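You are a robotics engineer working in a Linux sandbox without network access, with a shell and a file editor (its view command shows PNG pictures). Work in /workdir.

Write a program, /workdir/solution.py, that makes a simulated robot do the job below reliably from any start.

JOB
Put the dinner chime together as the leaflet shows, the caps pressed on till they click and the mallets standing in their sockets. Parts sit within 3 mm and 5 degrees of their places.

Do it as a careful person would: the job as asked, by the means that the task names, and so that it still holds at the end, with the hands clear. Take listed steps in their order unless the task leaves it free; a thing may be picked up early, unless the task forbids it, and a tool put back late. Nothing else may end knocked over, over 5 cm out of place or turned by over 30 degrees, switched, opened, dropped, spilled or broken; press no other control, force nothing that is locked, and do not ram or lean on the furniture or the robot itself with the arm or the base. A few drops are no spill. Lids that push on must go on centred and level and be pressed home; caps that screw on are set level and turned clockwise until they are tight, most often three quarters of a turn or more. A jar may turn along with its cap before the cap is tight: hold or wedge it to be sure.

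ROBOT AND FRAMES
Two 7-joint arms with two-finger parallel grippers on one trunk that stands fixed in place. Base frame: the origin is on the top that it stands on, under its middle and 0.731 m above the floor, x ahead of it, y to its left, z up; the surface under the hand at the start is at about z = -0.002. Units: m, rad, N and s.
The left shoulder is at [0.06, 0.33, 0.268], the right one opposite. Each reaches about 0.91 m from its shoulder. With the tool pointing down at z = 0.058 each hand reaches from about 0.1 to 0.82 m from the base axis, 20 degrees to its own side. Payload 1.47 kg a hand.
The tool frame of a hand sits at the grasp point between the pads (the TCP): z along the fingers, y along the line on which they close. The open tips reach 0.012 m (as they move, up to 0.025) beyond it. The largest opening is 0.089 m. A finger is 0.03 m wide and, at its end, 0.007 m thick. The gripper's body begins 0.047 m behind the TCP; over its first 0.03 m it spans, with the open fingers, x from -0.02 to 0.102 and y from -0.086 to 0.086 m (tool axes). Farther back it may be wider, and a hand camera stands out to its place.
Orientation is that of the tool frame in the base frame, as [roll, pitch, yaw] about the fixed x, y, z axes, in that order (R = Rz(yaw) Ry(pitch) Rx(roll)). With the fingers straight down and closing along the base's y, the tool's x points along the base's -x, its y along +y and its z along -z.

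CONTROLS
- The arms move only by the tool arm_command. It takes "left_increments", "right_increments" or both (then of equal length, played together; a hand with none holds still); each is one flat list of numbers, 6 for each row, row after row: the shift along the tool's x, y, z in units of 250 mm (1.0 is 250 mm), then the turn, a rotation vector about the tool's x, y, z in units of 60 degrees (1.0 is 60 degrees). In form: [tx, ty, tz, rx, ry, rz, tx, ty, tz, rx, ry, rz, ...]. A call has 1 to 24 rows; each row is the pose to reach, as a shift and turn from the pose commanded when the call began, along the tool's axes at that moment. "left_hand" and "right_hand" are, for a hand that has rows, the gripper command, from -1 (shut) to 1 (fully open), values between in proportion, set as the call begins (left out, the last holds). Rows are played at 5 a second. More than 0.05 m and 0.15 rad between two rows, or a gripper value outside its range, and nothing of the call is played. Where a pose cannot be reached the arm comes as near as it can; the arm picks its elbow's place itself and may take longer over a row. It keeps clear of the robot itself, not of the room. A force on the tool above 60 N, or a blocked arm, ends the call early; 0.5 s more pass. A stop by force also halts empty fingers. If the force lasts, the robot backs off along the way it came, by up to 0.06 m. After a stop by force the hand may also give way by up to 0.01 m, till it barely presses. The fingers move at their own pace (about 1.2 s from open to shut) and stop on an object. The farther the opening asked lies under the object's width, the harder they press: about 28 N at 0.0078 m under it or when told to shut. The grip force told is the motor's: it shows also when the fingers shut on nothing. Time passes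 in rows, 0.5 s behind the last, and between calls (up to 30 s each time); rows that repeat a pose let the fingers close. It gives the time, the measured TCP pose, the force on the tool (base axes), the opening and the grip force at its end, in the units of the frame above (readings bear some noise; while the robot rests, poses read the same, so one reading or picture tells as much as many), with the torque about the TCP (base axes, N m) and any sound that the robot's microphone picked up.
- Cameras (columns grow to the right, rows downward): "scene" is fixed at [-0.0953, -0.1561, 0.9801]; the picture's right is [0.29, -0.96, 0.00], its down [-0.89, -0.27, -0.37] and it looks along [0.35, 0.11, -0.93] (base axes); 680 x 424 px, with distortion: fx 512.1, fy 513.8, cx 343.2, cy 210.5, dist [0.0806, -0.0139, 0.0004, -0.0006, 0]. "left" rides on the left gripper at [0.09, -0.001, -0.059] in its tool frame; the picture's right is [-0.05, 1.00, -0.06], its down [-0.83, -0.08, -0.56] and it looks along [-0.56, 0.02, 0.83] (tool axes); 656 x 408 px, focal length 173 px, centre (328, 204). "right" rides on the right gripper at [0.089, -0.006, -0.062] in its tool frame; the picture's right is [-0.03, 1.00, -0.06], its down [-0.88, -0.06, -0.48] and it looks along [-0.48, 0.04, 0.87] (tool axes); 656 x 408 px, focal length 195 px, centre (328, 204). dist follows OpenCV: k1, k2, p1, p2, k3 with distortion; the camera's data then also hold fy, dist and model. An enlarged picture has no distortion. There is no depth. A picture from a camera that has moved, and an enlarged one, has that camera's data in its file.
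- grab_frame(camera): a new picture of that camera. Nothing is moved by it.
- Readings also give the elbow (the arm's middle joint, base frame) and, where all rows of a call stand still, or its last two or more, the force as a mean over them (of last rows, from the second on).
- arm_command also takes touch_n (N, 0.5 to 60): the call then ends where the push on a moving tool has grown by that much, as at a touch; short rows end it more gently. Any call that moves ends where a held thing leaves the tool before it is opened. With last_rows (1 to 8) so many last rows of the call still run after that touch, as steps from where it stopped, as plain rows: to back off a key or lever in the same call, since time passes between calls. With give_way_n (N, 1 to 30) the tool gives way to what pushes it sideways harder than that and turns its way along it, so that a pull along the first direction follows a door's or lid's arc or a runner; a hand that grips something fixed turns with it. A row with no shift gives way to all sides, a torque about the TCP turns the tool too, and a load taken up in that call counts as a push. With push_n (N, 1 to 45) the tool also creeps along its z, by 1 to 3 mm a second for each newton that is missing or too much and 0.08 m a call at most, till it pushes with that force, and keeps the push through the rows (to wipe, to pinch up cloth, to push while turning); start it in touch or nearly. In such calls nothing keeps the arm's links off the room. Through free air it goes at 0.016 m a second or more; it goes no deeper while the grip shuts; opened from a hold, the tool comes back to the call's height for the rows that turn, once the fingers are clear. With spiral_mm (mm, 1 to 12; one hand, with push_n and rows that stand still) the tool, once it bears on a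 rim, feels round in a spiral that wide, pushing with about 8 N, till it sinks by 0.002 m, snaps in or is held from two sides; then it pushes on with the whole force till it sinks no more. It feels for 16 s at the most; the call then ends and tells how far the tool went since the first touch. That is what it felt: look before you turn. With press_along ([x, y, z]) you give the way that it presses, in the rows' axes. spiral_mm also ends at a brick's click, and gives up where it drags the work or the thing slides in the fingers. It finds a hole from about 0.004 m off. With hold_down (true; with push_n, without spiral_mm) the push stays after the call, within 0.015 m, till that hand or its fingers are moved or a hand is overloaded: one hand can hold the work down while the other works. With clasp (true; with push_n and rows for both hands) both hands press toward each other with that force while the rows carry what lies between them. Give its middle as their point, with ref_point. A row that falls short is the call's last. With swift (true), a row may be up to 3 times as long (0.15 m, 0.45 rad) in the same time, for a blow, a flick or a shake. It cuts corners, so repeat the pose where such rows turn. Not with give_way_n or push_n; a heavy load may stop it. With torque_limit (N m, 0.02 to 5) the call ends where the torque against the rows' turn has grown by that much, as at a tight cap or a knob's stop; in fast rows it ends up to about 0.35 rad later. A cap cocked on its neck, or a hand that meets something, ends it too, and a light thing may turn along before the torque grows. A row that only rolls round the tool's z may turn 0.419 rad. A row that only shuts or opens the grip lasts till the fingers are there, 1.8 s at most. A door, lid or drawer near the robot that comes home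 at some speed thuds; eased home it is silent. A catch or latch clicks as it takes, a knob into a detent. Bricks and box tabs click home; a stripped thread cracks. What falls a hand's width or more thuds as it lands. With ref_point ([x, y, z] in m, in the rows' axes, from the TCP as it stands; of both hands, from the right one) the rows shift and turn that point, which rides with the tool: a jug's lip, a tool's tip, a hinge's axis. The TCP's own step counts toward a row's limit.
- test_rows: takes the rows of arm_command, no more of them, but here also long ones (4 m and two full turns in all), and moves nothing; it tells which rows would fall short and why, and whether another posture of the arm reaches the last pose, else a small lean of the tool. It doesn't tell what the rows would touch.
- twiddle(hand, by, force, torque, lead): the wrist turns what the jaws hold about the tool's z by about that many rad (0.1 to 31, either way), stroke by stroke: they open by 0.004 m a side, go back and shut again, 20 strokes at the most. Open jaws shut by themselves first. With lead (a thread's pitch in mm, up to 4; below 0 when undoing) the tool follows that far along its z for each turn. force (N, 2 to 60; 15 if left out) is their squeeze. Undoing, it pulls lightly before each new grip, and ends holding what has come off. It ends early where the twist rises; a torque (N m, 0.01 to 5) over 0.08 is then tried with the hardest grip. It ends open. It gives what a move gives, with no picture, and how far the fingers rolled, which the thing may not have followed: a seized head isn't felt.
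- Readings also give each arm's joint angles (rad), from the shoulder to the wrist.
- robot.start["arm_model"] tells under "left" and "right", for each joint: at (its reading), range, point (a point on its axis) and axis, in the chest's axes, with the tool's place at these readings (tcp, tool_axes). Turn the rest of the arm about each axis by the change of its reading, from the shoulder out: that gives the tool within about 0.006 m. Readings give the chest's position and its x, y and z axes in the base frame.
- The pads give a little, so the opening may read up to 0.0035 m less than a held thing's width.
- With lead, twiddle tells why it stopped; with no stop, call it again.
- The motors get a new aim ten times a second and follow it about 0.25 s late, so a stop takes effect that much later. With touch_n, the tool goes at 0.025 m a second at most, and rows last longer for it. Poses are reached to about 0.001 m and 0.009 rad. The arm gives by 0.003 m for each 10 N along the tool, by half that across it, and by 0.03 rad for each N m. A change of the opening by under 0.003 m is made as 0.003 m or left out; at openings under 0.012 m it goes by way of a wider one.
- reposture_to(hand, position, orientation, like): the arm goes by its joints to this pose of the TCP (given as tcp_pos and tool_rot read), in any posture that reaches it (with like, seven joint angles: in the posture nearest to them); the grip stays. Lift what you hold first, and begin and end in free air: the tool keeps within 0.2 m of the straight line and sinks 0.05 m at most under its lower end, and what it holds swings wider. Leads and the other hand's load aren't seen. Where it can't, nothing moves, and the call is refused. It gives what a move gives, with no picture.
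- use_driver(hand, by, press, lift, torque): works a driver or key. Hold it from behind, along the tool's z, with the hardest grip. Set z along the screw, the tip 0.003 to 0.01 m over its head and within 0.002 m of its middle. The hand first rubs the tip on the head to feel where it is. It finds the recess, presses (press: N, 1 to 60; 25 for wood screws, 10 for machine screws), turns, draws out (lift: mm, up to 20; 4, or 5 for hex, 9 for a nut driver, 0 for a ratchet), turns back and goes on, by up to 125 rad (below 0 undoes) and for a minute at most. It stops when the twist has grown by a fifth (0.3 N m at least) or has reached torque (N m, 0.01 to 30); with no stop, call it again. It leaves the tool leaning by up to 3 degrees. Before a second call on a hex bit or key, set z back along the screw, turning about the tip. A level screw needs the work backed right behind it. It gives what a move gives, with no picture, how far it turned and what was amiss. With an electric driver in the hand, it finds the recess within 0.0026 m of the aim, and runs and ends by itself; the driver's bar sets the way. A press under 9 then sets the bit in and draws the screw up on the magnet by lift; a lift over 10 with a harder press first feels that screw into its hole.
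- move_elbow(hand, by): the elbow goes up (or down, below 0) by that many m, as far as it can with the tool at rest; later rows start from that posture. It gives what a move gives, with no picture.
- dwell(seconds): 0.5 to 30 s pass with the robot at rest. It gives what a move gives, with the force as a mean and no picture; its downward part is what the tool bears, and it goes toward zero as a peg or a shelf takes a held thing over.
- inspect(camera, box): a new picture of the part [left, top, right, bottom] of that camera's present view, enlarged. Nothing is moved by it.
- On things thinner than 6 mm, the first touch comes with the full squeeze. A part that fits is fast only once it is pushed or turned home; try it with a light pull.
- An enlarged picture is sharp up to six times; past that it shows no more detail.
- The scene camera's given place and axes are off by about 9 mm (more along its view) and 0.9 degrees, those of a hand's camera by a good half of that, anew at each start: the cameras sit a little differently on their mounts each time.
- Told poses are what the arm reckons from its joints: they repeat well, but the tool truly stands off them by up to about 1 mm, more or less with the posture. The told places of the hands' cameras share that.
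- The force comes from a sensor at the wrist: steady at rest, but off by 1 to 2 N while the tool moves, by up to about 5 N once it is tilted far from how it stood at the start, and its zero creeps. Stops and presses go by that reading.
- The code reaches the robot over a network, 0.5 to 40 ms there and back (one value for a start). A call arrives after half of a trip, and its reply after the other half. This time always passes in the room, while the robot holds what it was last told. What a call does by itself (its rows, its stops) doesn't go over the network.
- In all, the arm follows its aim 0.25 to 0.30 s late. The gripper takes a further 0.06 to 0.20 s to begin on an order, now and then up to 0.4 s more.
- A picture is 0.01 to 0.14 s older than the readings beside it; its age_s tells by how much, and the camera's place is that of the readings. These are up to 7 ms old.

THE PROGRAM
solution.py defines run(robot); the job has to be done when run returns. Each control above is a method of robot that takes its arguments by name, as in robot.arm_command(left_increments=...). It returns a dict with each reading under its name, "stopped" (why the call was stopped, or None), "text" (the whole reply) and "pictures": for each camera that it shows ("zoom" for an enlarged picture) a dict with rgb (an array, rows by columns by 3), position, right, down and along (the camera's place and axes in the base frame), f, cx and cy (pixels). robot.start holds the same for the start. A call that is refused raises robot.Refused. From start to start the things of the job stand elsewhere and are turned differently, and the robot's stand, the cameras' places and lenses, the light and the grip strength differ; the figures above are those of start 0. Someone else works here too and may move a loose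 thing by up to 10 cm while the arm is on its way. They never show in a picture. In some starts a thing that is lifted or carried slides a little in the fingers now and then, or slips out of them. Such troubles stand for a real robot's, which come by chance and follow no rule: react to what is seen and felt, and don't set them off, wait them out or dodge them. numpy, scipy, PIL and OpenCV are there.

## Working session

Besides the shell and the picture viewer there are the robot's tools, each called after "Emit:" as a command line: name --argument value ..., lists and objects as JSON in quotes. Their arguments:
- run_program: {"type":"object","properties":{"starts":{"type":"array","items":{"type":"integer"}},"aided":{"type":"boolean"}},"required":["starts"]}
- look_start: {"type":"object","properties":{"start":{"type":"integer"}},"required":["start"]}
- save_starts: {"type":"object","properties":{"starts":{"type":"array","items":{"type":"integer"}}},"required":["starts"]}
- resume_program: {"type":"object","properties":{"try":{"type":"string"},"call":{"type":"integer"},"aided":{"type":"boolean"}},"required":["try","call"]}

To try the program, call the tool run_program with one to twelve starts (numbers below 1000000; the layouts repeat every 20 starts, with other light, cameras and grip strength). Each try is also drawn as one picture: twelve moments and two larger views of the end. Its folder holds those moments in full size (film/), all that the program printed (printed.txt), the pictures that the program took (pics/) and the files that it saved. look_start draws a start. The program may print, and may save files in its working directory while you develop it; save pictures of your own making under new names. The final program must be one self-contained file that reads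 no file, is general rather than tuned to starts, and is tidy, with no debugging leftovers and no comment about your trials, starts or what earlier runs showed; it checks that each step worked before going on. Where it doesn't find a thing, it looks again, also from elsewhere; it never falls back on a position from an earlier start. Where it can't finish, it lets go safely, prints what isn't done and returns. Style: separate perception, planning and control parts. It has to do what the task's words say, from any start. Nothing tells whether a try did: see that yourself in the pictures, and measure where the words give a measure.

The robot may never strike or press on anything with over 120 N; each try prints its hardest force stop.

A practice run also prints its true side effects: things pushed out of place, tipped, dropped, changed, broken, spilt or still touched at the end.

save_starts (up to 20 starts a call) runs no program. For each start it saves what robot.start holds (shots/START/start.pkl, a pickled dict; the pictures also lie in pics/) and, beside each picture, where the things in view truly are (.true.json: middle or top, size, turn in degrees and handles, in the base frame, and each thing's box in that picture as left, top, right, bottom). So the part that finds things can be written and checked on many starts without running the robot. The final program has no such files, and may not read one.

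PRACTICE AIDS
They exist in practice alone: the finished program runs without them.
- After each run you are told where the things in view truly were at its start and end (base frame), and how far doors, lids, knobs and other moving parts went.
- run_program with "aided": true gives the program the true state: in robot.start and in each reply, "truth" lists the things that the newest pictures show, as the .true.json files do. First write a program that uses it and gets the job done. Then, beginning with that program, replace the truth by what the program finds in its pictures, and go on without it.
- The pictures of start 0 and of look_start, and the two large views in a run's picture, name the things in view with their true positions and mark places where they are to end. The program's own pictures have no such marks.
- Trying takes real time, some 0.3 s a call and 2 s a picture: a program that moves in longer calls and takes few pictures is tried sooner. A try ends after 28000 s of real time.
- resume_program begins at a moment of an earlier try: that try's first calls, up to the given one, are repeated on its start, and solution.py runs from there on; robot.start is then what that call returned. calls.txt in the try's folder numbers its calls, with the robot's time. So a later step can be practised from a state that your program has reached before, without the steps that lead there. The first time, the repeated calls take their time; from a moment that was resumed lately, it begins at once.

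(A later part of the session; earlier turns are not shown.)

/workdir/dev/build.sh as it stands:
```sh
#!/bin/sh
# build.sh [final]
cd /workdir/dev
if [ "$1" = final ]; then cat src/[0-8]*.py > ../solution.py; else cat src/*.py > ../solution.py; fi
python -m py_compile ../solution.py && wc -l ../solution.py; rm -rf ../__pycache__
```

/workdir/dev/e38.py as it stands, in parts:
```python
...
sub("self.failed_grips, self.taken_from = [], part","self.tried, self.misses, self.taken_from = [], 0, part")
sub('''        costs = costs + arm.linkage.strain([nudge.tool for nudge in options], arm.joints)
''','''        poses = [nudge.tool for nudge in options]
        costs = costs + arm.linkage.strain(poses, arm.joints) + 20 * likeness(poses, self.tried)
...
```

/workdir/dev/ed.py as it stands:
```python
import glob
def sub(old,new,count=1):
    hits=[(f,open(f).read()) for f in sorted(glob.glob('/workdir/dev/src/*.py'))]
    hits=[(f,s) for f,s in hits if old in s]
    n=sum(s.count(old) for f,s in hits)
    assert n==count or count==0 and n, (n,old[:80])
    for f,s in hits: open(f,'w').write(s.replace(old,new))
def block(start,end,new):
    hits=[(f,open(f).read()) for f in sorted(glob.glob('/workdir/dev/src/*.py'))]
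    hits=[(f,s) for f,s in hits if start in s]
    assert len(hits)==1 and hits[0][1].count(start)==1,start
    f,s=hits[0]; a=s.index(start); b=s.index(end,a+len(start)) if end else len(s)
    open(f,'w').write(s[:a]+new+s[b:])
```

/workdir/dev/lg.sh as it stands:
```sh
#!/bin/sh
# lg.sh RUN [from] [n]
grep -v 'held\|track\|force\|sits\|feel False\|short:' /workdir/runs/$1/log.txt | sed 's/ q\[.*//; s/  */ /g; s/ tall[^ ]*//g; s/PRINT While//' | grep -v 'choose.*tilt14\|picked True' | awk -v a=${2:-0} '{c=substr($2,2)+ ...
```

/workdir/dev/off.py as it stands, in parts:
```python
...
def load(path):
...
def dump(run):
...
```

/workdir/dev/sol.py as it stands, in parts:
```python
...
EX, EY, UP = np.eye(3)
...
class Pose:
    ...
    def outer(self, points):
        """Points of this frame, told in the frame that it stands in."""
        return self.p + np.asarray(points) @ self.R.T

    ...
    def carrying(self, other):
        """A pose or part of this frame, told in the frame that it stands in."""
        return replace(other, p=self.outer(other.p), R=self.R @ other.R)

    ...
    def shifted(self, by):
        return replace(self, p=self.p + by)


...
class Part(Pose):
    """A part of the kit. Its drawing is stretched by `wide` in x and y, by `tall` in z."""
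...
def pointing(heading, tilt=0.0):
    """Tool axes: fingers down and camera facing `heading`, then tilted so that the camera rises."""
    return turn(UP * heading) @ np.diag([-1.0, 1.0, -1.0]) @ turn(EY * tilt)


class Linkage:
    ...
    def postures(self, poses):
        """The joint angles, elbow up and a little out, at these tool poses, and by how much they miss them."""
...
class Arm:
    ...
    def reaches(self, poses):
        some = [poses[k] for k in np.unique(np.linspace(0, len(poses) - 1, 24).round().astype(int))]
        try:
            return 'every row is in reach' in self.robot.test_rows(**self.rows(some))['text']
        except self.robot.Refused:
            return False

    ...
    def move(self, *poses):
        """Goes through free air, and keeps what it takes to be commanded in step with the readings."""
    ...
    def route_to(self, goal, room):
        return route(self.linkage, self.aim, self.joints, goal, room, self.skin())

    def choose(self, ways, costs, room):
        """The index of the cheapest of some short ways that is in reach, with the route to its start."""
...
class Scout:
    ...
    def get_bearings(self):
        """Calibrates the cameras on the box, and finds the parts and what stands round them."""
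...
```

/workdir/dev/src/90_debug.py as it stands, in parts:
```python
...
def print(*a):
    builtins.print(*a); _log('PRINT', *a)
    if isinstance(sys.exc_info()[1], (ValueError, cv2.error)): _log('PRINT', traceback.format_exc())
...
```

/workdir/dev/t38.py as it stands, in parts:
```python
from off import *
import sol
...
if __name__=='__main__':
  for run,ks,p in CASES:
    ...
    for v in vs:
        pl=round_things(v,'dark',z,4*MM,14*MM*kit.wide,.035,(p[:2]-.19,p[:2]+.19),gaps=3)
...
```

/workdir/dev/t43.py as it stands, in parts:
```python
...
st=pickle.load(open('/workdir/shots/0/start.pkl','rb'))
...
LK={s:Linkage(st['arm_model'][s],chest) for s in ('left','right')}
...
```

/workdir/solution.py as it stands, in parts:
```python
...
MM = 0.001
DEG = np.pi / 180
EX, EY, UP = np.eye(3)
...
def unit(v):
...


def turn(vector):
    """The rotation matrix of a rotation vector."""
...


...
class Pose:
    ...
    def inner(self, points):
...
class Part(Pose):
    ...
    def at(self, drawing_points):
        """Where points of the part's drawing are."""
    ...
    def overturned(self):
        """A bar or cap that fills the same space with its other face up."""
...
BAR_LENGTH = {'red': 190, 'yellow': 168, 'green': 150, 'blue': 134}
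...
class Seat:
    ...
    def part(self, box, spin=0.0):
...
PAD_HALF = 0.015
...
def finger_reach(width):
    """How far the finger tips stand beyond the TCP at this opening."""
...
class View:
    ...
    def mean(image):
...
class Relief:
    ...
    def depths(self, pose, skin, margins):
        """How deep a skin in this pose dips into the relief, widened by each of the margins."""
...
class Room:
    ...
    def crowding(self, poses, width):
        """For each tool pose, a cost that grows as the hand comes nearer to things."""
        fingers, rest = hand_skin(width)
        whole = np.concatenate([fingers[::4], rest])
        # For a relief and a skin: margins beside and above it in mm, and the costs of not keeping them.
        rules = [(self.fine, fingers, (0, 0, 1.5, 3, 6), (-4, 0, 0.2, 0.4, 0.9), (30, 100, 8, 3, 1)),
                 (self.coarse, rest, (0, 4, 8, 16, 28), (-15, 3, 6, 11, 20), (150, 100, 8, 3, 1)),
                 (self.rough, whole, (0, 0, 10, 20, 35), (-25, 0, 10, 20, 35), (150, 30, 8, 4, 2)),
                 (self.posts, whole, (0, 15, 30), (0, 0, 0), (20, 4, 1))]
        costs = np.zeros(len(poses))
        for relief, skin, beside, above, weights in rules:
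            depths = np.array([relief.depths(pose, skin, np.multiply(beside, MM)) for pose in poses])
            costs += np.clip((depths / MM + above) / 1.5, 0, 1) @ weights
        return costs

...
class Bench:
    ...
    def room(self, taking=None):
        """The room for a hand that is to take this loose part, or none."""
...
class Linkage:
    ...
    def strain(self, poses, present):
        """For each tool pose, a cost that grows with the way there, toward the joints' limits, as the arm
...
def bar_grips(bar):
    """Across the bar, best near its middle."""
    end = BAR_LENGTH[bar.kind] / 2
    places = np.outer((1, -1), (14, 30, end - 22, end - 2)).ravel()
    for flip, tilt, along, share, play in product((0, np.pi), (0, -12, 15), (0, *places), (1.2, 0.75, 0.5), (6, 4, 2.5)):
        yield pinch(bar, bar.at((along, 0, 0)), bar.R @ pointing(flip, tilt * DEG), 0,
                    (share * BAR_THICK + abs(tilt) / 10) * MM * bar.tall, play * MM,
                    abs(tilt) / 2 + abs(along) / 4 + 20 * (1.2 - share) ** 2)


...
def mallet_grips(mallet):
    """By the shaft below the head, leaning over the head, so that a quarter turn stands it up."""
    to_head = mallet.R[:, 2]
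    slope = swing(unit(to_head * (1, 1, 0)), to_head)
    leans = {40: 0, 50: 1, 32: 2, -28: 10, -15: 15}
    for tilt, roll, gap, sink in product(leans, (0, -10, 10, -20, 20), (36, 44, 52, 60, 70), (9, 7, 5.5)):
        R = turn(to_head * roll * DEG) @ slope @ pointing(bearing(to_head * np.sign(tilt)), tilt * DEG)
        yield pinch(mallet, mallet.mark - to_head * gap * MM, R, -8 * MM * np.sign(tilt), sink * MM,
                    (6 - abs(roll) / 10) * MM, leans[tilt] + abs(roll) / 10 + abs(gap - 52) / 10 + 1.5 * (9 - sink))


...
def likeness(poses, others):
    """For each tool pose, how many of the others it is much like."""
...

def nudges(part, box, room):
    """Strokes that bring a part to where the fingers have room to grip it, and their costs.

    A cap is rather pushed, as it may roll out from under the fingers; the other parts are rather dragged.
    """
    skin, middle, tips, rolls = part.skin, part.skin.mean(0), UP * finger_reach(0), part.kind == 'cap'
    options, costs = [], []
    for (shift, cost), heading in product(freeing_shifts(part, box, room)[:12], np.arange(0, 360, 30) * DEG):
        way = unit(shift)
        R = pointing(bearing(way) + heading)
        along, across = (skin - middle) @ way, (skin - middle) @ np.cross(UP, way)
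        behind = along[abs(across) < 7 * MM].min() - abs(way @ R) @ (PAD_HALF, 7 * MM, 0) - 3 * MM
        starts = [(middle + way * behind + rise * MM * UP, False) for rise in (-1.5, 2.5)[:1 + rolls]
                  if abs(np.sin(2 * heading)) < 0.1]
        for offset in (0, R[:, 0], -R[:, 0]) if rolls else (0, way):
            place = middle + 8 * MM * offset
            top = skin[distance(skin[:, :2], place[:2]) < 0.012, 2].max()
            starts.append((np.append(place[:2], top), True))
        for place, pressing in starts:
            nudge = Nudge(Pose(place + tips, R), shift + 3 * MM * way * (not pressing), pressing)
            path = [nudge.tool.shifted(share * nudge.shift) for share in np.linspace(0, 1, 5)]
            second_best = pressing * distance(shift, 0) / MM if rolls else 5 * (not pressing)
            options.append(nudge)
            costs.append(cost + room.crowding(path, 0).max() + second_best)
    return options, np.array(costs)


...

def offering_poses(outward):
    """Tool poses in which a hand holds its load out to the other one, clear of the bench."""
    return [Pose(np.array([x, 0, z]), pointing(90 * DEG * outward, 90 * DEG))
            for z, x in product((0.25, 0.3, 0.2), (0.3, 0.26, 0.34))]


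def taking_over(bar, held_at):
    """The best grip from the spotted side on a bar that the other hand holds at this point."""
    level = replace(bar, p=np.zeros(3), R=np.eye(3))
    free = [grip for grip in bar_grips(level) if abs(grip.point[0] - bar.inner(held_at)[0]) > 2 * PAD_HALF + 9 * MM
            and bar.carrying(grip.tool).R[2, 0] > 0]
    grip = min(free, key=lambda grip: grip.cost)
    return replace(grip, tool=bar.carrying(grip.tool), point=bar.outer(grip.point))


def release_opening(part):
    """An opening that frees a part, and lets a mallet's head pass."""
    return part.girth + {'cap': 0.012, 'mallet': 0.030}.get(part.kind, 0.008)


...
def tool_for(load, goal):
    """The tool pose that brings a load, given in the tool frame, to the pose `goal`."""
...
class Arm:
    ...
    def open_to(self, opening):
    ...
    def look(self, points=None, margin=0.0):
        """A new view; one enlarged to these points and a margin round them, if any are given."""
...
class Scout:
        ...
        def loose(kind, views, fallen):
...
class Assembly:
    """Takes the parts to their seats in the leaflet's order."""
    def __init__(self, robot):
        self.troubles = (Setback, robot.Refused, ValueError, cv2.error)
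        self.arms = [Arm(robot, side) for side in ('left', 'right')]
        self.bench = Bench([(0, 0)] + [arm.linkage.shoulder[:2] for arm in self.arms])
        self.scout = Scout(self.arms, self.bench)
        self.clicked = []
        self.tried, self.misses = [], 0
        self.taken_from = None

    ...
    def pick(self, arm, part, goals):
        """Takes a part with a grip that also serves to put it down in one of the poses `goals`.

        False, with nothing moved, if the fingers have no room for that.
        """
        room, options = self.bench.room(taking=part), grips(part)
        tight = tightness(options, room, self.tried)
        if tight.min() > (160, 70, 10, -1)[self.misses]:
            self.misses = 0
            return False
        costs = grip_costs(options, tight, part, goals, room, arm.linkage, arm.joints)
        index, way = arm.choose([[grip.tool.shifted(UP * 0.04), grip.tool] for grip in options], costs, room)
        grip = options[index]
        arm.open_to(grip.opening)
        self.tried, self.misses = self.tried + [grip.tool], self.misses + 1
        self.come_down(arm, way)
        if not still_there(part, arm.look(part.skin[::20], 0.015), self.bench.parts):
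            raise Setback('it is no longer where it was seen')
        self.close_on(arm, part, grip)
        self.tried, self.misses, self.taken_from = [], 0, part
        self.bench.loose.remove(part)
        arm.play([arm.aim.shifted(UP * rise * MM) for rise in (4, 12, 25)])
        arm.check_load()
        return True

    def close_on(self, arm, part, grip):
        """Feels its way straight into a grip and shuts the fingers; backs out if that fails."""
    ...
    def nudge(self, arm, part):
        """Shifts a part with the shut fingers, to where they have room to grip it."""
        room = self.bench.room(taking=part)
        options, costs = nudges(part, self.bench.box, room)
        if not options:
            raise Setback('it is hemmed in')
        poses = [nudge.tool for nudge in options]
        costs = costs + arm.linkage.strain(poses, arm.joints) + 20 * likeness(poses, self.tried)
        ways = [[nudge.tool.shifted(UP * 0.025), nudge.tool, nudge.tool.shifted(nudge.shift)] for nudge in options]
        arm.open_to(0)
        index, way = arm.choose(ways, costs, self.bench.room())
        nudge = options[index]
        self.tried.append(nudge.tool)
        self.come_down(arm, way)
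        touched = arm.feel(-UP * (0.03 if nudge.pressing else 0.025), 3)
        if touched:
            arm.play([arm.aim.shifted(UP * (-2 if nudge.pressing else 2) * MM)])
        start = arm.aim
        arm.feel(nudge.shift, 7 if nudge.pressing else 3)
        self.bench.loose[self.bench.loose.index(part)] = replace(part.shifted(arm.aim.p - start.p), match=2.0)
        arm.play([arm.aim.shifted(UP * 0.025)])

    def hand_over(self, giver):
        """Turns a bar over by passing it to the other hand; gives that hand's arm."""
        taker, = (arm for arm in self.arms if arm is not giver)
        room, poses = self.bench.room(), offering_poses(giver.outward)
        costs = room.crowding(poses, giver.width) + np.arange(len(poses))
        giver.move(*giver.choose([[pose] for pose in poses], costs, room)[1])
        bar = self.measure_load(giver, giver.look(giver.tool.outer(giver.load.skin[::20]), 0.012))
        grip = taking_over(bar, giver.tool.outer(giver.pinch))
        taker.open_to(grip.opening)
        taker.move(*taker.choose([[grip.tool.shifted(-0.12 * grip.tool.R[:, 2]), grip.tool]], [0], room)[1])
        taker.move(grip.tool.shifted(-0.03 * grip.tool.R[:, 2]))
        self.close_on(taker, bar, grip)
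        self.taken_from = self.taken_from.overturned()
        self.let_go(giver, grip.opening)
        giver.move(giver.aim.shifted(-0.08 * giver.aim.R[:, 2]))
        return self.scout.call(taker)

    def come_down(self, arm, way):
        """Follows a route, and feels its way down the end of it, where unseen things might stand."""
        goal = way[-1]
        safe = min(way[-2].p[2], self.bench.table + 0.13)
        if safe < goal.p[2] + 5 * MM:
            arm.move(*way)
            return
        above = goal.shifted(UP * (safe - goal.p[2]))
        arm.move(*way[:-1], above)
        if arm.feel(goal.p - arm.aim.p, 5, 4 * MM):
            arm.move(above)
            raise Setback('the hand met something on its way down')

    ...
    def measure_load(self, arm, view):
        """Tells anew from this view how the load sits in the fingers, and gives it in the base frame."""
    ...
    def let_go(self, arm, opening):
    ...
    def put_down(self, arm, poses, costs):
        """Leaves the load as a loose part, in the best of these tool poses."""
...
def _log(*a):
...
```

View /workdir/dev/a.png

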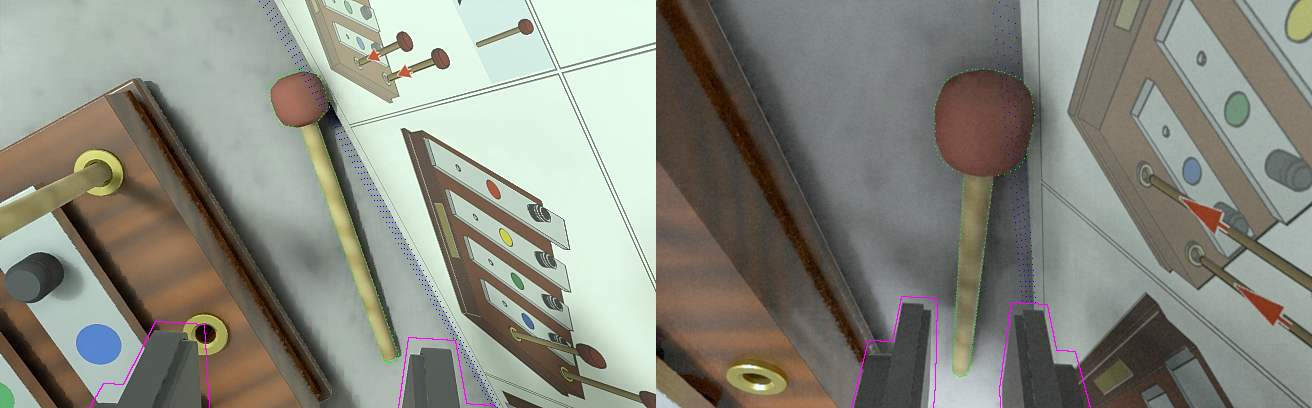

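```bash
cd /workdir/dev && cat > e44.py <<'E'
from ed import *
sub('''    A cap is rather pushed, as it may roll out from under the fingers; the other parts are rather dragged.
    """
    skin, middle, tips, rolls = part.skin, part.skin.mean(0), UP * finger_reach(0), part.kind == 'cap'
''','''    A bar is rather dragged; round parts are rather pushed, as they may roll out from under the fingers.
    """
    skin, middle, tips, rolls = part.skin, part.skin.mean(0), UP * finger_reach(0), part.kind not in BAR_LENGTH
''')
sub('''        poses = [nudge.tool for nudge in options]
        costs = costs + arm.linkage.strain(poses, arm.joints) + 20 * likeness(poses, self.tried)
''','''        costs = costs + arm.linkage.strain([nudge.tool for nudge in options], arm.joints)
''')
sub('''        options, costs = nudges(part, self.bench.box, room)
''','''        options, costs = nudges(part, self.bench.box, room, self.nudged)
''')
sub('''        self.tried.append(nudge.tool)
''','''        self.nudged.append(nudge)
''')
sub("def nudges(part, box, room):","def nudges(part, box, room, earlier):")
sub('''            costs.append(cost + room.crowding(path, 0).max() + second_best)
    return options, np.array(costs)
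''','''            repeats = sum(other.pressing == pressing and unit(other.shift) @ way > 0.7 for other in earlier)
            costs.append(cost + room.crowding(path, 0).max() + second_best + 15 * repeats)
    return options, costs + 15 * likeness(*([nudge.tool for nudge in some] for some in (options, earlier)))
''')
sub("        self.tried, self.misses = [], 0\n","        self.tried, self.nudged, self.misses = [], [], 0\n")
sub("self.tried, self.misses, self.taken_from = [], 0, part","self.tried, self.nudged, self.misses, self.taken_from = [], [], 0, part")
sub('''    for tilt, roll, gap, sink in product(leans, (0, -10, 10, -20, 20), (36, 44, 52, 60, 70), (9, 7, 5.5)):
''','''    holds = ((9, 6), (7, 6), (7, 4), (5.5, 6), (5.5, 4))
    for tilt, roll, gap, (sink, play) in product(leans, (0, -10, 10, -20, 20), (36, 44, 52, 60, 70, 85), holds):
''')
sub('''                    (6 - abs(roll) / 10) * MM, leans[tilt] + abs(roll) / 10 + abs(gap - 52) / 10 + 1.5 * (9 - sink))
''','''                    (play - abs(roll) / 10) * MM,
                    leans[tilt] + abs(roll) / 10 + ((gap - 52) / 12) ** 2 + 1.5 * (9 - sink))
''')
sub("(self.rough, whole, (0, 0, 10, 20, 35), (-25, 0, 10, 20, 35), (150, 30, 8, 4, 2))","(self.rough, whole, (0, 0, 0, 10, 20, 35), (-25, -10, 0, 10, 20, 35), (130, 20, 30, 8, 4, 2))")
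E
python e44.py; cat > flip.py <<'E'


# ---- practice harness: lays a bar face down first (never part of the final file) ----
_insert0 = Assembly.insert
_FLIP = ['red', 'blue']
def _insert(s, arm, seat):
    if seat.kind in _FLIP:
        _FLIP.remove(seat.kind); _log('HARNESS flip')
        was = s.taken_from
        other = s.hand_over(arm)
        box = s.bench.box; room = s.bench.room()
        if seat.kind == 'blue':
            goals = [replace(was.overturned(), p=np.array([x, y, s.bench.table + .004]), R=turn(UP * a * DEG) @ was.overturned().R) for x in np.arange(.15, .45, .02) for y in np.arange(-.2, .21, .02) for a in range(0, 360, 45)]
            goals = [g for g in goals if max(r.depths(g, g.inner(g.skin[::30]), [.016])[0] for r in (room.coarse, room.rough, room.posts)) < 0]
        else:
            goals = [replace(was.overturned(), p=box.at((0, 0, 4)), R=box.R @ turn(UP * a * DEG) * (1, -1, -1)) for a in (0, 180)]
        s.put_down(other, [tool_for(other.load, g) for g in goals], np.zeros(len(goals)))
        s.bench.loose.pop()
        return
    return _insert0(s, arm, seat)
Assembly.insert = _insert
_fit0 = Assembly.fit_part
def _fit(s, seat):
    if seat.kind == 'cap': raise SystemError('end of the practice')
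    return _fit0(s, seat)
Assembly.fit_part = _fit
E
./build.sh; cat flip.py >> ../solution.py
```

```text
2187 ../solution.py
```

Emit:
run_program --starts '[128]' --aided true

```text
start 128: the program ran to its end; ended at 476 s after 286 calls; force stops 0; side effects: none; picture: runs/030_start128/film.png
truly, at the start (base frame, m): chime box middle [0.265, -0.021, 0.033], turned -5.0 degrees; red spot tone bar middle [0.29, 0.335, 0.016], turned -90.0 degrees; yellow spot tone bar middle [0.295, 0.175, 0.016], turned -92.0 degrees; green spot tone bar middle [0.297, 0.226, 0.016], turned 88.0 degrees; blue spot tone bar middle [0.284, 0.279, 0.016], turned 83.0 degrees; chime mallet middle [0.357, -0.282, 0.019], turned 5.0 degrees; chime mallet middle [0.409, -0.278, 0.019], turned 5.0 degrees; bar cap middle [0.323, -0.188, 0.013], turned -174.0 degrees; bar cap middle [0.355, -0.181, 0.013], turned -22.0 degrees; bar cap middle [0.332, -0.343, 0.013], turned -119.0 degrees; bar cap middle [0.299, -0.228, 0.013], turned 77.0 degrees; mallet tray middle [0.357, -0.276, 0.01], turned 5.0 degrees; yellow t-shirt middle [0.515, -0.492, 0.033], its own corners (two of the hem, then the upper outer ends) [[0.502, -0.419, 0.005], [0.517, -0.485, 0.005], [0.428, -0.548, 0.005], [0.581, -0.433, 0.005]], the middle of its top edge [0.502, -0.573, 0.008], 21% lying open; clothes basket middle [0.506, -0.49, 0.039], turned -174.0 degrees; leaflet middle [0.561, 0.02, 0.13], turned -85.0 degrees; bar tray middle [0.297, 0.251, 0.006], turned -92.0 degrees
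truly, at the end (base frame, m): chime box middle [0.265, -0.021, 0.033], turned -5.0 degrees; red spot tone bar middle [0.181, -0.013, 0.051], turned 175.0 degrees; yellow spot tone bar middle [0.23, -0.018, 0.051], turned -5.0 degrees; green spot tone bar middle [0.279, -0.021, 0.051], turned 175.0 degrees; blue spot tone bar middle [0.328, -0.026, 0.051], turned -5.0 degrees; chime mallet middle [0.357, -0.282, 0.019], turned 5.0 degrees; chime mallet middle [0.409, -0.278, 0.019], turned 5.0 degrees; bar cap middle [0.323, -0.188, 0.013], turned -174.0 degrees; bar cap middle [0.355, -0.181, 0.013], turned -22.0 degrees; bar cap middle [0.332, -0.343, 0.013], turned -119.0 degrees; bar cap middle [0.299, -0.228, 0.013], turned 77.0 degrees; leaflet middle [0.561, 0.02, 0.13], turned -85.0 degrees; bar tray middle [0.297, 0.251, 0.006], turned -92.0 degrees; mallet tray middle [0.357, -0.276, 0.01], turned 5.0 degrees; yellow t-shirt middle [0.515, -0.492, 0.033], its own corners (two of the hem, then the upper outer ends) [[0.502, -0.419, 0.005], [0.517, -0.485, 0.005], [0.428, -0.548, 0.005], [0.581, -0.433, 0.005]], the middle of its top edge [0.502, -0.573, 0.008], 21% lying open; clothes basket middle [0.506, -0.49, 0.039], turned -174.0 degrees
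While fitting the red bar: the right arm finds no pose in reach.
While fitting the blue bar: the right arm finds no pose in reach.
CRASH SystemError('end of the practice')
clock 476 calls 286 views 76 cpu 38
```

```bash
cd /workdir/dev && grep -A7 -m1 'HARNESS flip' ../runs/030_start128/log.txt | sed 's/  */ /g' | cut -c1-260; grep 'short\|UNW' ../runs/030_start128/log.txt | cut -c1-200; cat > t51.py <<'E'
from t43 import *
for h in (90,):
  for x,z in ((.3,.25),(.3,.35),(.4,.25),(.4,.35),(.2,.3)):
    for side,sg in (('left',1),('right',-1)):
      for roll in (0,90,-90):
        R=pointing(sg*h*DEG,90*DEG)@turn(UP*roll*DEG); q,m=LK[side].postures([Pose(np.array([x,sg*.02,z]),R),Pose(np.array([x,sg*.12,z]),R)]); print(side,x,z,roll,q[0],q[1],m*1000)
E
python t51.py | head -12; python -c "
import pickle; st=pickle.load(open('/workdir/shots/0/start.pkl','rb'))
for k,v in st['arm_model']['right'].items(): print(k,v)"
```

```text
 210.5 c130 v42 HARNESS flip
 210.5 c131 v42 choose left cost0.0 rank0 [300. 0. 250.] h90 tilt90 roll0 top250 q[ 0.4 -0.5 -0.6 3. -0.5 0.6 0.3]
 219.1 c134 v43 held red m0.94 at[300.1 -15. 237.4] err[0.1 0.1 0.4] tilt89.9/90 dyaw-9.4 moved [ 0.2 -0.1 -0.7] [-0.1 0. -0.1] w28.5/28.2
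 221.1 c136 v43 short: right hand would fall short: row 19, 20, 21, 22, 23, 24 (row 19: the arm is stretched; short by 0.008 m and 0.035 rad; no clear posture reaches the last pose fr
 221.1 c136 v43 PRINT While fitting the red bar: the right arm finds no pose in reach.
 221.1 c137 v43 choose left cost8.6 rank0 [303.1 365.3 34.6] h-180 tilt0 roll-1 top250 q[ 1.9 -1.6 -1.7 3. -0.2 -0.1 -1.5]
 234.2 c140 v43 feel False of-69.5 z59.4 w28.5 F[ 0.4 -0.1 -0.7]
 237.8 c141 v43 feel True of-40.0 z35.0 w28.5 F[0.3 0.4 0.9]
 221.1 c136 v43   short: right hand would fall short: row 19, 20, 21, 22, 23, 24 (row 19: the arm is stretched; short by 0.008 m and 0.035 rad; no clear posture reaches the last pose fr
 405.4 c244 v66   short: right hand would fall short: row 19, 20, 21, 22, 23, 24 (row 19: the arm would meet the other arm; short by 0.013 m and 0.07 rad; no clear posture reaches the l
left 0.3 0.25 0 [ 1.  -0.4 -0.7  2.9  1.8  1.2 -2.6] [ 0.5 -0.4 -0.7  2.9  1.3  1.4 -2.5] [0. 0.]
left 0.3 0.25 90 [ 1.  -0.4 -0.7  2.9  1.8  1.2  2.1] [ 0.5 -0.4 -0.7  2.9  1.3  1.4  2.2] [0. 0.]
left 0.3 0.25 -90 [ 1.  -0.4 -0.7  2.9  1.8  1.2 -1.1] [ 0.5 -0.4 -0.7  2.9  1.3  1.4 -1. ] [0. 0.]
right 0.3 0.25 0 [ 1.  -0.4 -0.7  2.9  1.8  1.2 -2.6] [ 0.5 -0.4 -0.7  2.9  1.3  1.4 -2.5] [0. 0.]
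right 0.3 0.25 90 [ 1.  -0.4 -0.7  2.9  1.8  1.2 -1.1] [ 0.5 -0.4 -0.7  2.9  1.3  1.4 -1. ] [0. 0.]
right 0.3 0.25 -90 [ 1.  -0.4 -0.7  2.9  1.8  1.2  2.1] [ 0.5 -0.4 -0.7  2.9  1.3  1.4  2.2] [0. 0.]
left 0.3 0.35 0 [ 1.2 -0.9 -0.7  2.8  1.6  0.7 -2.3] [ 0.7 -0.9 -0.7  2.9  1.2  1.1 -2.1] [0. 0.]
left 0.3 0.35 90 [ 1.2 -0.9 -0.7  2.8  1.6  0.7  2.4] [ 0.7 -0.9 -0.7  2.9  1.2  1.1  2.6] [0. 0.]
left 0.3 0.35 -90 [ 1.2 -0.9 -0.7  2.8  1.6  0.7 -0.7] [ 0.7 -0.9 -0.7  2.9  1.2  1.1 -0.5] [0. 0.]
right 0.3 0.35 0 [ 1.2 -0.9 -0.7  2.8  1.6  0.7 -2.3] [ 0.7 -0.9 -0.7  2.9  1.2  1.1 -2.1] [0. 0.]
right 0.3 0.35 90 [ 1.2 -0.9 -0.7  2.8  1.6  0.7 -0.7] [ 0.7 -0.9 -0.7  2.9  1.2  1.1 -0.5] [0. 0.]
right 0.3 0.35 -90 [ 1.2 -0.9 -0.7  2.8  1.6  0.7  2.4] [ 0.7 -0.9 -0.7  2.9  1.2  1.1  2.6] [0. 0.]
at [1.10951, -0.61418, -0.63705, 2.19946, -0.35099, 1.46433, -2.53719]
range [[-3.05433, 3.05433], [-2.02458, 2.05949], [-3.05433, 3.05433], [-0.05236, 3.15905], [-3.05433, 3.05433], [-1.65806, 3.10669], [-3.05433, 3.05433]]
point [[0.06, -0.33, 0.0], [0.06, -0.33, 0.0], [-0.0152, -0.4812, 0.2395], [0.0281, -0.4642, 0.2638], [0.3299, -0.2883, 0.2999], [0.3299, -0.2883, 0.2999], [0.3924, -0.245, 0.2029]]
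axis [[0.0, 0.0, 1.0], [-0.8955, 0.4451, 0.0], [-0.2565, -0.5161, 0.8172], [-0.5035, 0.7931, 0.3428], [0.8182, 0.5652, -0.1059], [-0.5683, 0.8228, 0.0009], [-0.0003, 0.0009, -1.0]]
slides [False, False, False, False, False, False, False]
tcp [0.3924, -0.2449, 0.0531]
tool_axes [[-1.0, 0.0, 0.0003], [0.0, 1.0, 0.0009], [-0.0003, 0.0009, -1.0]]
```

```bash
cd /workdir/dev && cat > x1.py <<'E'

def _work(s):
    s.scout.get_bearings()
    giver, taker = s.arms
    giver.load = Part(np.array([0, 0, .0145]), np.diag([-1., 1, -1]), 'red', s.bench.box.wide, s.bench.box.tall); giver.pinch = np.array([0, 0, .0145])
    room = s.bench.room()
    for roll, x, z, tilt in ((0, .38, .28, 90), (0, .38, .38, 90), (0, .3, .42, 90), (-90, .38, .28, 90), (-90, .38, .36, 90), (-90, .32, .42, 90)):
        pose = Pose(np.array([x, 0.015, z]), pointing(90 * DEG, tilt * DEG) @ turn(UP * roll * DEG))
        try: giver.move(*giver.choose([[pose]], [0], room)[1])
        except Setback as e:
            print(roll, x, z, 'giver', e); continue
        bar = giver.tool.carrying(giver.load).overturned().overturned()
        out = []
        for flip, along in product((0, 180), (-45, 45)):
            R = giver.tool.R @ turn(EX * np.pi) @ turn(UP * flip * DEG)
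            g = Pose(giver.tool.outer((along * MM, 0, .037)), R); pre = g.shifted(-.12 * R[:, 2])
            out.append(int(taker.reaches(taker.route_to(pre, room) + [g])))
        print(roll, x, z, giver.joints, giver.elbow * 1000, out)
Assembly.work = _work; Assembly.free_hands = lambda s: None
E
python resume.py 030_start128 130 x1.py
```

```text
278232 []
```

Emit:
resume_program --try "030_start128" --call 130

```text
start 128: the program ran to its end; ended at 249 s after 43 calls; force stops 0; side effects: chime red is still touched; picture: runs/031_start128/film.png
truly, at the start (base frame, m): chime box middle [0.265, -0.021, 0.033], turned -5.0 degrees; red spot tone bar middle [0.29, 0.335, 0.016], turned -90.0 degrees; yellow spot tone bar middle [0.295, 0.175, 0.016], turned -92.0 degrees; green spot tone bar middle [0.297, 0.226, 0.016], turned 88.0 degrees; blue spot tone bar middle [0.284, 0.279, 0.016], turned 83.0 degrees; chime mallet middle [0.357, -0.282, 0.019], turned 5.0 degrees; chime mallet middle [0.409, -0.278, 0.019], turned 5.0 degrees; bar cap middle [0.323, -0.188, 0.013], turned -174.0 degrees; bar cap middle [0.355, -0.181, 0.013], turned -22.0 degrees; bar cap middle [0.332, -0.343, 0.013], turned -119.0 degrees; bar cap middle [0.299, -0.228, 0.013], turned 77.0 degrees; mallet tray middle [0.357, -0.276, 0.01], turned 5.0 degrees; yellow t-shirt middle [0.515, -0.492, 0.033], its own corners (two of the hem, then the upper outer ends) [[0.502, -0.419, 0.005], [0.517, -0.485, 0.005], [0.428, -0.548, 0.005], [0.581, -0.433, 0.005]], the middle of its top edge [0.502, -0.573, 0.008], 21% lying open; clothes basket middle [0.506, -0.49, 0.039], turned -174.0 degrees; leaflet middle [0.561, 0.02, 0.13], turned -85.0 degrees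; bar tray middle [0.297, 0.251, 0.006], turned -92.0 degrees
truly, at the end (base frame, m): chime box middle [0.265, -0.021, 0.033], turned -5.0 degrees; red spot tone bar middle [0.325, 0.413, 0.291], turned 160.0 degrees; yellow spot tone bar middle [0.295, 0.175, 0.016], turned -92.0 degrees; green spot tone bar middle [0.297, 0.226, 0.016], turned 88.0 degrees; blue spot tone bar middle [0.284, 0.279, 0.016], turned 83.0 degrees; chime mallet middle [0.357, -0.282, 0.019], turned 5.0 degrees; chime mallet middle [0.409, -0.278, 0.019], turned 5.0 degrees; bar cap middle [0.323, -0.188, 0.013], turned -174.0 degrees; bar cap middle [0.355, -0.181, 0.013], turned -22.0 degrees; bar cap middle [0.332, -0.343, 0.013], turned -119.0 degrees; bar cap middle [0.299, -0.228, 0.013], turned 77.0 degrees; mallet tray middle [0.357, -0.276, 0.01], turned 5.0 degrees; bar tray middle [0.297, 0.251, 0.006], turned -92.0 degrees; yellow t-shirt middle [0.515, -0.492, 0.033], its own corners (two of the hem, then the upper outer ends) [[0.502, -0.419, 0.005], [0.517, -0.485, 0.005], [0.428, -0.548, 0.005], [0.581, -0.433, 0.005]], the middle of its top edge [0.502, -0.573, 0.008], 21% lying open; clothes basket middle [0.506, -0.49, 0.039], turned -174.0 degrees
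0 0.38 0.28 [ 1.9 -1.6 -1.5  2.8 -0.   0.1 -1.5] [194.  595.9 272.9] [1, 1, 1, 1]
0 0.38 0.38 [ 1.9 -1.5 -1.2  2.7  0.1  0.1 -1.3] [193.1 592.  318.1] [1, 1, 1, 1]
0 0.3 0.42 [ 1.8 -1.4 -1.   2.9  0.1  0.  -1.1] [159.1 602.1 336.1] [1, 1, 1, 1]
-90 0.38 0.28 [ 1.9 -1.4 -1.4  2.7  0.7  0.1 -0.5] [192.  591.9 317. ] [1, 1, 1, 1]
-90 0.38 0.36 [ 1.8 -1.3 -1.2  2.7  0.7  0.2 -0.3] [177.1 587.8 359. ] [1, 1, 1, 1]
-90 0.32 0.42 [ 1.7 -1.3 -0.9  2.8  0.8  0.1 -0.1] [143.  594.  376.2] [1, 1, 1, 1]
Not done: the red bar is not in its place; the yellow bar is not in its place; the green bar is not in its place; the blue bar is not in its place; the cap of the red bar is not in its place; the cap of the yellow bar is not in its place; the cap of the green bar is not in its place; the cap of the blue bar is not in its place; the first mallet is not in its place; the second mallet is not in its place.
clock 249 calls 173 views 0 cpu 1
```

```bash
cd /workdir/dev && cat > e45.py <<'E'
from ed import *
block('''def offering_poses(outward):''','''def release_opening''','''def offering_poses(outward):
    """Tool poses in which a hand holds its load out to the other one, clear of the bench."""
    return [Pose(np.array([x, 0.015 * outward, z]), pointing(90 * DEG * outward, 90 * DEG))
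            for x, z in ((0.34, 0.40), (0.38, 0.38), (0.30, 0.44), (0.38, 0.30))]


def taking_over(bar, held_at):
    """The grips from the spotted side on a bar that the other hand holds at this point."""
    level = replace(bar, p=np.zeros(3), R=np.eye(3))
    return [replace(grip, tool=bar.carrying(grip.tool), point=bar.outer(grip.point), opening=bar.girth + 0.016)
            for grip in bar_grips(level) if abs(grip.point[0] - bar.inner(held_at)[0]) > 2 * PAD_HALF + 9 * MM]


''')
sub("places = np.outer((1, -1), (14, 30, end - 22, end - 2)).ravel()","places = np.outer((1, -1), (14, 30, 46, end - 18, end - 2)).ravel()")
block('''    def hand_over(self, giver):''','''    def come_down''','''    def hand_over(self, giver):
        """Turns a bar over by passing it to the other hand."""
        taker, = (arm for arm in self.arms if arm is not giver)
        room, poses = self.bench.room(), offering_poses(giver.outward)
        costs = room.crowding(poses, giver.width) + np.arange(len(poses))
        giver.move(*giver.choose([[pose] for pose in poses], costs, room)[1])
        bar = self.measure_load(giver, giver.look(giver.tool.outer(giver.load.skin[::20]), 0.012))
        options = taking_over(bar, giver.tool.outer(giver.pinch))
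        ways = [[grip.tool.shifted(-back * grip.tool.R[:, 2]) for back in (0.12, 0.03, 0)] for grip in options]
        index, way = taker.choose(ways, [grip.cost - grip.tool.R[2, 0] for grip in options], room)
        taker.open_to(options[index].opening)
        taker.move(*way, ways[index][1])
        self.close_on(taker, bar, options[index])
        self.taken_from = self.taken_from.overturned()
        self.let_go(giver, options[index].opening)
        giver.move(giver.aim.shifted(-0.08 * giver.aim.R[:, 2]))

''')
E
python e45.py; sed -i 's/other = s.hand_over(arm)/s.hand_over(arm); other = s.scout.call(next(a for a in s.arms if a.load))/' flip.py; ./build.sh; cat flip.py >> ../solution.py
```

```text
2185 ../solution.py
```

Emit:
run_program --starts '[142]' --aided true

```text
start 142: the program ran to its end; ended at 474 s after 339 calls; force stops 0; side effects: none; picture: runs/032_start142/film.png
truly, at the start (base frame, m): chime box middle [0.338, 0.044, 0.026], turned -84.0 degrees; red spot tone bar middle [0.304, 0.413, 0.009], turned -80.0 degrees; yellow spot tone bar middle [0.338, 0.351, 0.009], turned 90.0 degrees; green spot tone bar middle [0.322, 0.304, 0.009], turned -88.0 degrees; blue spot tone bar middle [0.324, 0.256, 0.009], turned 99.0 degrees; chime mallet middle [0.352, -0.219, 0.011], turned -81.0 degrees; chime mallet middle [0.359, -0.27, 0.011], turned -81.0 degrees; bar cap middle [0.198, -0.088, 0.0], turned -15.0 degrees; bar cap middle [0.314, -0.169, 0.006], turned 74.0 degrees; bar cap middle [0.329, -0.106, 0.0], turned 61.0 degrees; bar cap middle [0.429, -0.166, 0.006], turned 14.0 degrees; leaflet middle [0.557, 0.107, 0.117], turned -88.0 degrees; mallet tray middle [0.358, -0.219, 0.002], turned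 -81.0 degrees; bar tray middle [0.321, 0.329, -0.001], turned -88.0 degrees; yellow t-shirt middle [0.486, -0.445, 0.026], its own corners (two of the hem, then the upper outer ends) [[0.479, -0.37, -0.003], [0.489, -0.438, -0.003], [0.395, -0.495, -0.003], [0.557, -0.39, -0.003]], the middle of its top edge [0.468, -0.525, 0.001], 20% lying open; clothes basket middle [0.477, -0.443, 0.029], turned -178.0 degrees
truly, at the end (base frame, m): chime box middle [0.338, 0.044, 0.026], turned -84.0 degrees; red spot tone bar middle [0.329, 0.128, 0.045], turned -84.0 degrees; yellow spot tone bar middle [0.335, 0.078, 0.045], turned 96.0 degrees; green spot tone bar middle [0.34, 0.03, 0.045], turned -84.0 degrees; blue spot tone bar middle [0.345, -0.019, 0.045], turned 96.0 degrees; chime mallet middle [0.352, -0.219, 0.011], turned -81.0 degrees; chime mallet middle [0.359, -0.27, 0.011], turned -81.0 degrees; bar cap middle [0.198, -0.088, 0.0], turned -15.0 degrees; bar cap middle [0.314, -0.169, 0.006], turned 74.0 degrees; bar cap middle [0.329, -0.106, 0.0], turned 61.0 degrees; bar cap middle [0.429, -0.166, 0.006], turned 14.0 degrees; bar tray middle [0.321, 0.329, -0.001], turned -88.0 degrees; yellow t-shirt middle [0.486, -0.445, 0.026], its own corners (two of the hem, then the upper outer ends) [[0.479, -0.37, -0.003], [0.489, -0.438, -0.003], [0.395, -0.495, -0.003], [0.557, -0.39, -0.003]], the middle of its top edge [0.468, -0.525, 0.001], 20% lying open; clothes basket middle [0.477, -0.443, 0.029], turned -178.0 degrees; leaflet middle [0.557, 0.107, 0.117], turned -88.0 degrees; mallet tray middle [0.358, -0.219, 0.002], turned -81.0 degrees
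While fitting the red bar: the right arm finds no pose in reach.
While fitting the blue bar: the right arm finds no pose in reach.
CRASH SystemError('end of the practice')
clock 474 calls 339 views 76 cpu 37
```

```bash
cd /workdir/dev && grep -A8 -m1 'HARNESS flip' ../runs/032_start142/log.txt | sed 's/  */ /g' | cut -c1-230; cat > t52.py <<'E'
from t43 import *
d,cams,V=dump('032_start142')
k=[k for k,e in enumerate(d['views']) if e['load'] and abs(e['tool'][1][2,2])<.1][0]; v=V[k]
bar=v.tool.carrying(v.load); print(v.tool.p,v.tool.R,bar.p,bar.R)
g=taking_over(bar,v.tool.outer(v.pinch))[0]; print(g.tool.p*1000,g.tool.R)
E
python t52.py
```

```text
 220.1 c135 v42 HARNESS flip
 220.1 c136 v42 choose left cost0.0 rank0 [340. 15. 400.] h90 tilt90 roll0 top400 q[ 0.3 -0.5 -0.8 3. -0.6 0.6 0.2]
 230.4 c140 v43 held red m0.98 at[339.1 -2.3 400.6] err[0.1 0.7 0.6] tilt90.2/90 dyaw38.0 moved [ 0.1 0.1 -1. ] [ 0.2 0.2 -0.3] w28.0/28.2
 230.4 c141 v43 short: right hand would fall short: row 15, 16, 17, 18, 19, 20, 21, 22, 23, 24 (row 15: the arm would meet the other arm; short by 0.023 m and 0.14 rad; no clear postu
 230.4 c142 v43 short: right hand would fall short: row 16, 17, 18, 19, 20, 21, 22, 23, 24 (row 16: the arm is stretched; short by 0.003 m and 0.017 rad; no clear posture reaches the 
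 230.4 c143 v43 short: right hand would fall short: row 15, 16, 17, 18, 19, 20, 21, 22, 23, 24 (row 15: the arm is stretched; short by 0.008 m and 0.017 rad; no clear posture reaches 
 230.4 c144 v43 short: right hand would fall short: row 14, 15, 16, 17, 18, 19, 20, 21, 22, 23, 24 (row 14: the arm would meet the other arm; short by 0.008 m and 0.017 rad; no clear 
 230.4 c145 v43 short: right hand would fall short: row 16, 17, 18, 19, 20, 21, 22, 23, 24 (row 16: the arm is stretched; short by 0.003 m and 0.017 rad; no clear posture reaches the 
 230.4 c146 v43 short: right hand would fall short: row 15, 16, 17, 18, 19, 20, 21, 22, 23, 24 (row 15: the arm would meet the other arm; short by 0.023 m and 0.14 rad; no clear postu
[0.3 0.  0.4] [[-0. -1. -0.]
 [-0.  0. -1.]
 [ 1. -0. -0.]] [ 0.3 -0.   0.4] [[-0.  1.  0.]
 [-0. -0.  1.]
 [ 1.  0.  0.]]
[339.3  11.9 443.7] [[ 0.  1. -0.]
 [ 0. -0. -1.]
 [-1.  0. -0.]]
```

```bash
cd /workdir/dev && sed -i 's/s.hand_over(arm); other = s.scout.call(next(a for a in s.arms if a.load))/arm.load = arm.load.overturned(); s.hand_over(arm); other = s.scout.call(next(a for a in s.arms if a.load)); other.load = other.load.overturned()/' flip.py; grep -n 'examine red' ../runs/032_start142/log.txt | head -1 | cut -c1-60; grep 'survey left' ../runs/032_start142/log.txt | head -1 | cut -c1-40;  python resume.py 032_start142 $(grep 'survey left' ../runs/032_start142/log.txt | head -1 | awk '{print substr($2,2)}') flip.py
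```

```text
20: 198.0 c125 v41 examine red m0.98 at[304.1 413.7  11.7] e
 178.4 c117 v38 survey left cap m0.86 at
248720 []
```

Emit:
resume_program --try "032_start142" --call 117 --aided true

```text
start 142: the program ran to its end; ended at 628 s after 245 calls; force stops 0; side effects: none; picture: runs/033_start142/film.png
truly, at the start (base frame, m): chime box middle [0.338, 0.044, 0.026], turned -84.0 degrees; red spot tone bar middle [0.304, 0.413, 0.009], turned -80.0 degrees; yellow spot tone bar middle [0.338, 0.351, 0.009], turned 90.0 degrees; green spot tone bar middle [0.322, 0.304, 0.009], turned -88.0 degrees; blue spot tone bar middle [0.324, 0.256, 0.009], turned 99.0 degrees; chime mallet middle [0.352, -0.219, 0.011], turned -81.0 degrees; chime mallet middle [0.359, -0.27, 0.011], turned -81.0 degrees; bar cap middle [0.198, -0.088, 0.0], turned -15.0 degrees; bar cap middle [0.314, -0.169, 0.006], turned 74.0 degrees; bar cap middle [0.329, -0.106, 0.0], turned 61.0 degrees; bar cap middle [0.429, -0.166, 0.006], turned 14.0 degrees; leaflet middle [0.557, 0.107, 0.117], turned -88.0 degrees; mallet tray middle [0.358, -0.219, 0.002], turned -81.0 degrees; bar tray middle [0.321, 0.329, -0.001], turned -88.0 degrees; yellow t-shirt middle [0.486, -0.445, 0.026], its own corners (two of the hem, then the upper outer ends) [[0.479, -0.37, -0.003], [0.489, -0.438, -0.003], [0.395, -0.495, -0.003], [0.557, -0.39, -0.003]], the middle of its top edge [0.468, -0.525, 0.001], 20% lying open; clothes basket middle [0.477, -0.443, 0.029], turned -178.0 degrees
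truly, at the end (base frame, m): chime box middle [0.338, 0.044, 0.026], turned -84.0 degrees; red spot tone bar middle [0.329, 0.127, 0.045], turned -84.0 degrees; yellow spot tone bar middle [0.335, 0.079, 0.045], turned 96.0 degrees; green spot tone bar middle [0.34, 0.03, 0.045], turned -84.0 degrees; blue spot tone bar middle [0.345, -0.018, 0.045], turned 96.0 degrees; chime mallet middle [0.352, -0.219, 0.011], turned -81.0 degrees; chime mallet middle [0.359, -0.27, 0.011], turned -81.0 degrees; bar cap middle [0.198, -0.088, 0.0], turned -15.0 degrees; bar cap middle [0.314, -0.169, 0.006], turned 74.0 degrees; bar cap middle [0.329, -0.106, 0.0], turned 61.0 degrees; bar cap middle [0.429, -0.166, 0.006], turned 14.0 degrees; bar tray middle [0.321, 0.329, -0.001], turned -88.0 degrees; yellow t-shirt middle [0.486, -0.445, 0.026], its own corners (two of the hem, then the upper outer ends) [[0.479, -0.37, -0.003], [0.489, -0.438, -0.003], [0.395, -0.495, -0.003], [0.557, -0.39, -0.003]], the middle of its top edge [0.468, -0.525, 0.001], 20% lying open; clothes basket middle [0.477, -0.443, 0.029], turned -178.0 degrees; leaflet middle [0.557, 0.107, 0.117], turned -88.0 degrees; mallet tray middle [0.358, -0.219, 0.002], turned -81.0 degrees
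CRASH SystemError('end of the practice')
clock 628 calls 362 views 55 cpu 46
```

```bash
cd /workdir/dev && ./lg.sh 033_start142 0 200 150 | grep -v 'choose.*cost.\.. \|hover True\|tight 0\|snap' | head -50
```

```text
 c126 v2 ROUND [360. 360. 0.] ['red m1.00 at[304.3 414.1 12.1] err[ 0.3 1.1 -0.8] tilt0.3/0 dyaw-0.2']
 c133 v5 examine red m1.00 at[304. 413.7 12.2] err[ 0. 0.7 -0.8] tilt0.6/0 dyaw-0.2
 c142 v6 HARNESS flip
 c148 v7 choose right cost10.5 rank0 [340.9 -25. 357.1] h-90 tilt90 roll-0 top356
 c156 v7 HANDED
 c165 v7 feel True of-40.0 z60.5 w28.0 F[-0.6 0. 0.9]
 c167 v7 SET DOWN
 c177 v10 ROUND [360. 360. 0.] []
 c185 v13 ROUND [200. 360. 0.] []
 c193 v16 ROUND [360. 120. 0.] ['red m1.00 at[339.8 44.7 44.3] err[ 0.8 0.6 -0.7] tilt1.0/179 dyaw-0.4']
 c200 v19 examine red m1.00 at[339.6 44.7 44.1] err[ 0.5 0.6 -0.9] tilt1.3/179 dyaw-0.3
 c201 v19 choose left cost10.9 rank0 [338.3 58.1 62.9] h97 tilt1 roll1 top156
 c216 v22 feel True of-29.2 z67.7 w28.0 F[-0.9 1.3 2. ]
 c218 v22 SEATED the red bar
 c225 v25 examine yellow m1.00 at[338.1 351.1 12.2] err[ 0.1 0.1 -0.7] tilt0.4/0 dyaw0.2
 c226 v25 choose left cost11.0 rank0 [338. 351.2 31.1] h-180 tilt0 roll0 top142
 c240 v28 feel True of-29.4 z67.3 w28.0 F[-0.6 0.6 0.3]
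 c242 v28 SEATED the yellow bar
 c250 v31 examine green m1.00 at[322. 305.1 12. ] err[ 0. 1.1 -0.9] tilt0.3/0 dyaw0.2
 c266 v34 feel True of-29.2 z67.3 w28.0 F[-0.4 0.3 -0.5]
 c268 v34 SEATED the green bar
 c276 v37 examine blue m0.98 at[323.6 256.9 12.1] err[-0.4 0.8 -0.9] tilt0.5/0 dyaw-0.1
 c285 v38 HARNESS flip
 c290 v39 choose right cost10.5 rank0 [340.7 -26.6 358.4] h-90 tilt90 roll0 top358
 c298 v39 HANDED
 c307 v39 feel True of-40.0 z17.7 w28.0 F[ 0.1 -0.3 -0.1]
 c309 v39 SET DOWN
 c319 v42 ROUND [360. 360. 0.] []
 c327 v45 ROUND [200. 360. 0.] ['blue m1.00 at[149.4 181.6 -0.5] err[-190.6 189.6 -406.4] tilt0.5/90 dyaw-34.3']
 c335 v48 examine blue m1.00 at[149. 181.3 -0.4] err[-191. 189.3 -406.3] tilt0.8/90 dyaw-34.4
 c336 v48 choose left cost20.0 rank0 [153.6 178.4 20. ] h-36 tilt15 roll-1 top112
 c353 v51 feel True of-29.3 z69.0 w28.0 F[ 0.3 -0.4 -0.3]
 c355 v51 SEATED the blue bar
 c362 v54 Traceback (most recent call last):
 "solution.py", line 2180, in run
 _run(_Robot(robot))

 "solution.py", line 2089, in run


 "solution.py", line 1830, in work
 {seat.name}', 8, self.fit_part, seat)

 "solution.py", line 1841, in persist
 step(*arguments)
 "solution.py", line 2231, in _fit
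 seat.kind == 'cap': raise SystemError('end of the practice')

 end of the practice
```

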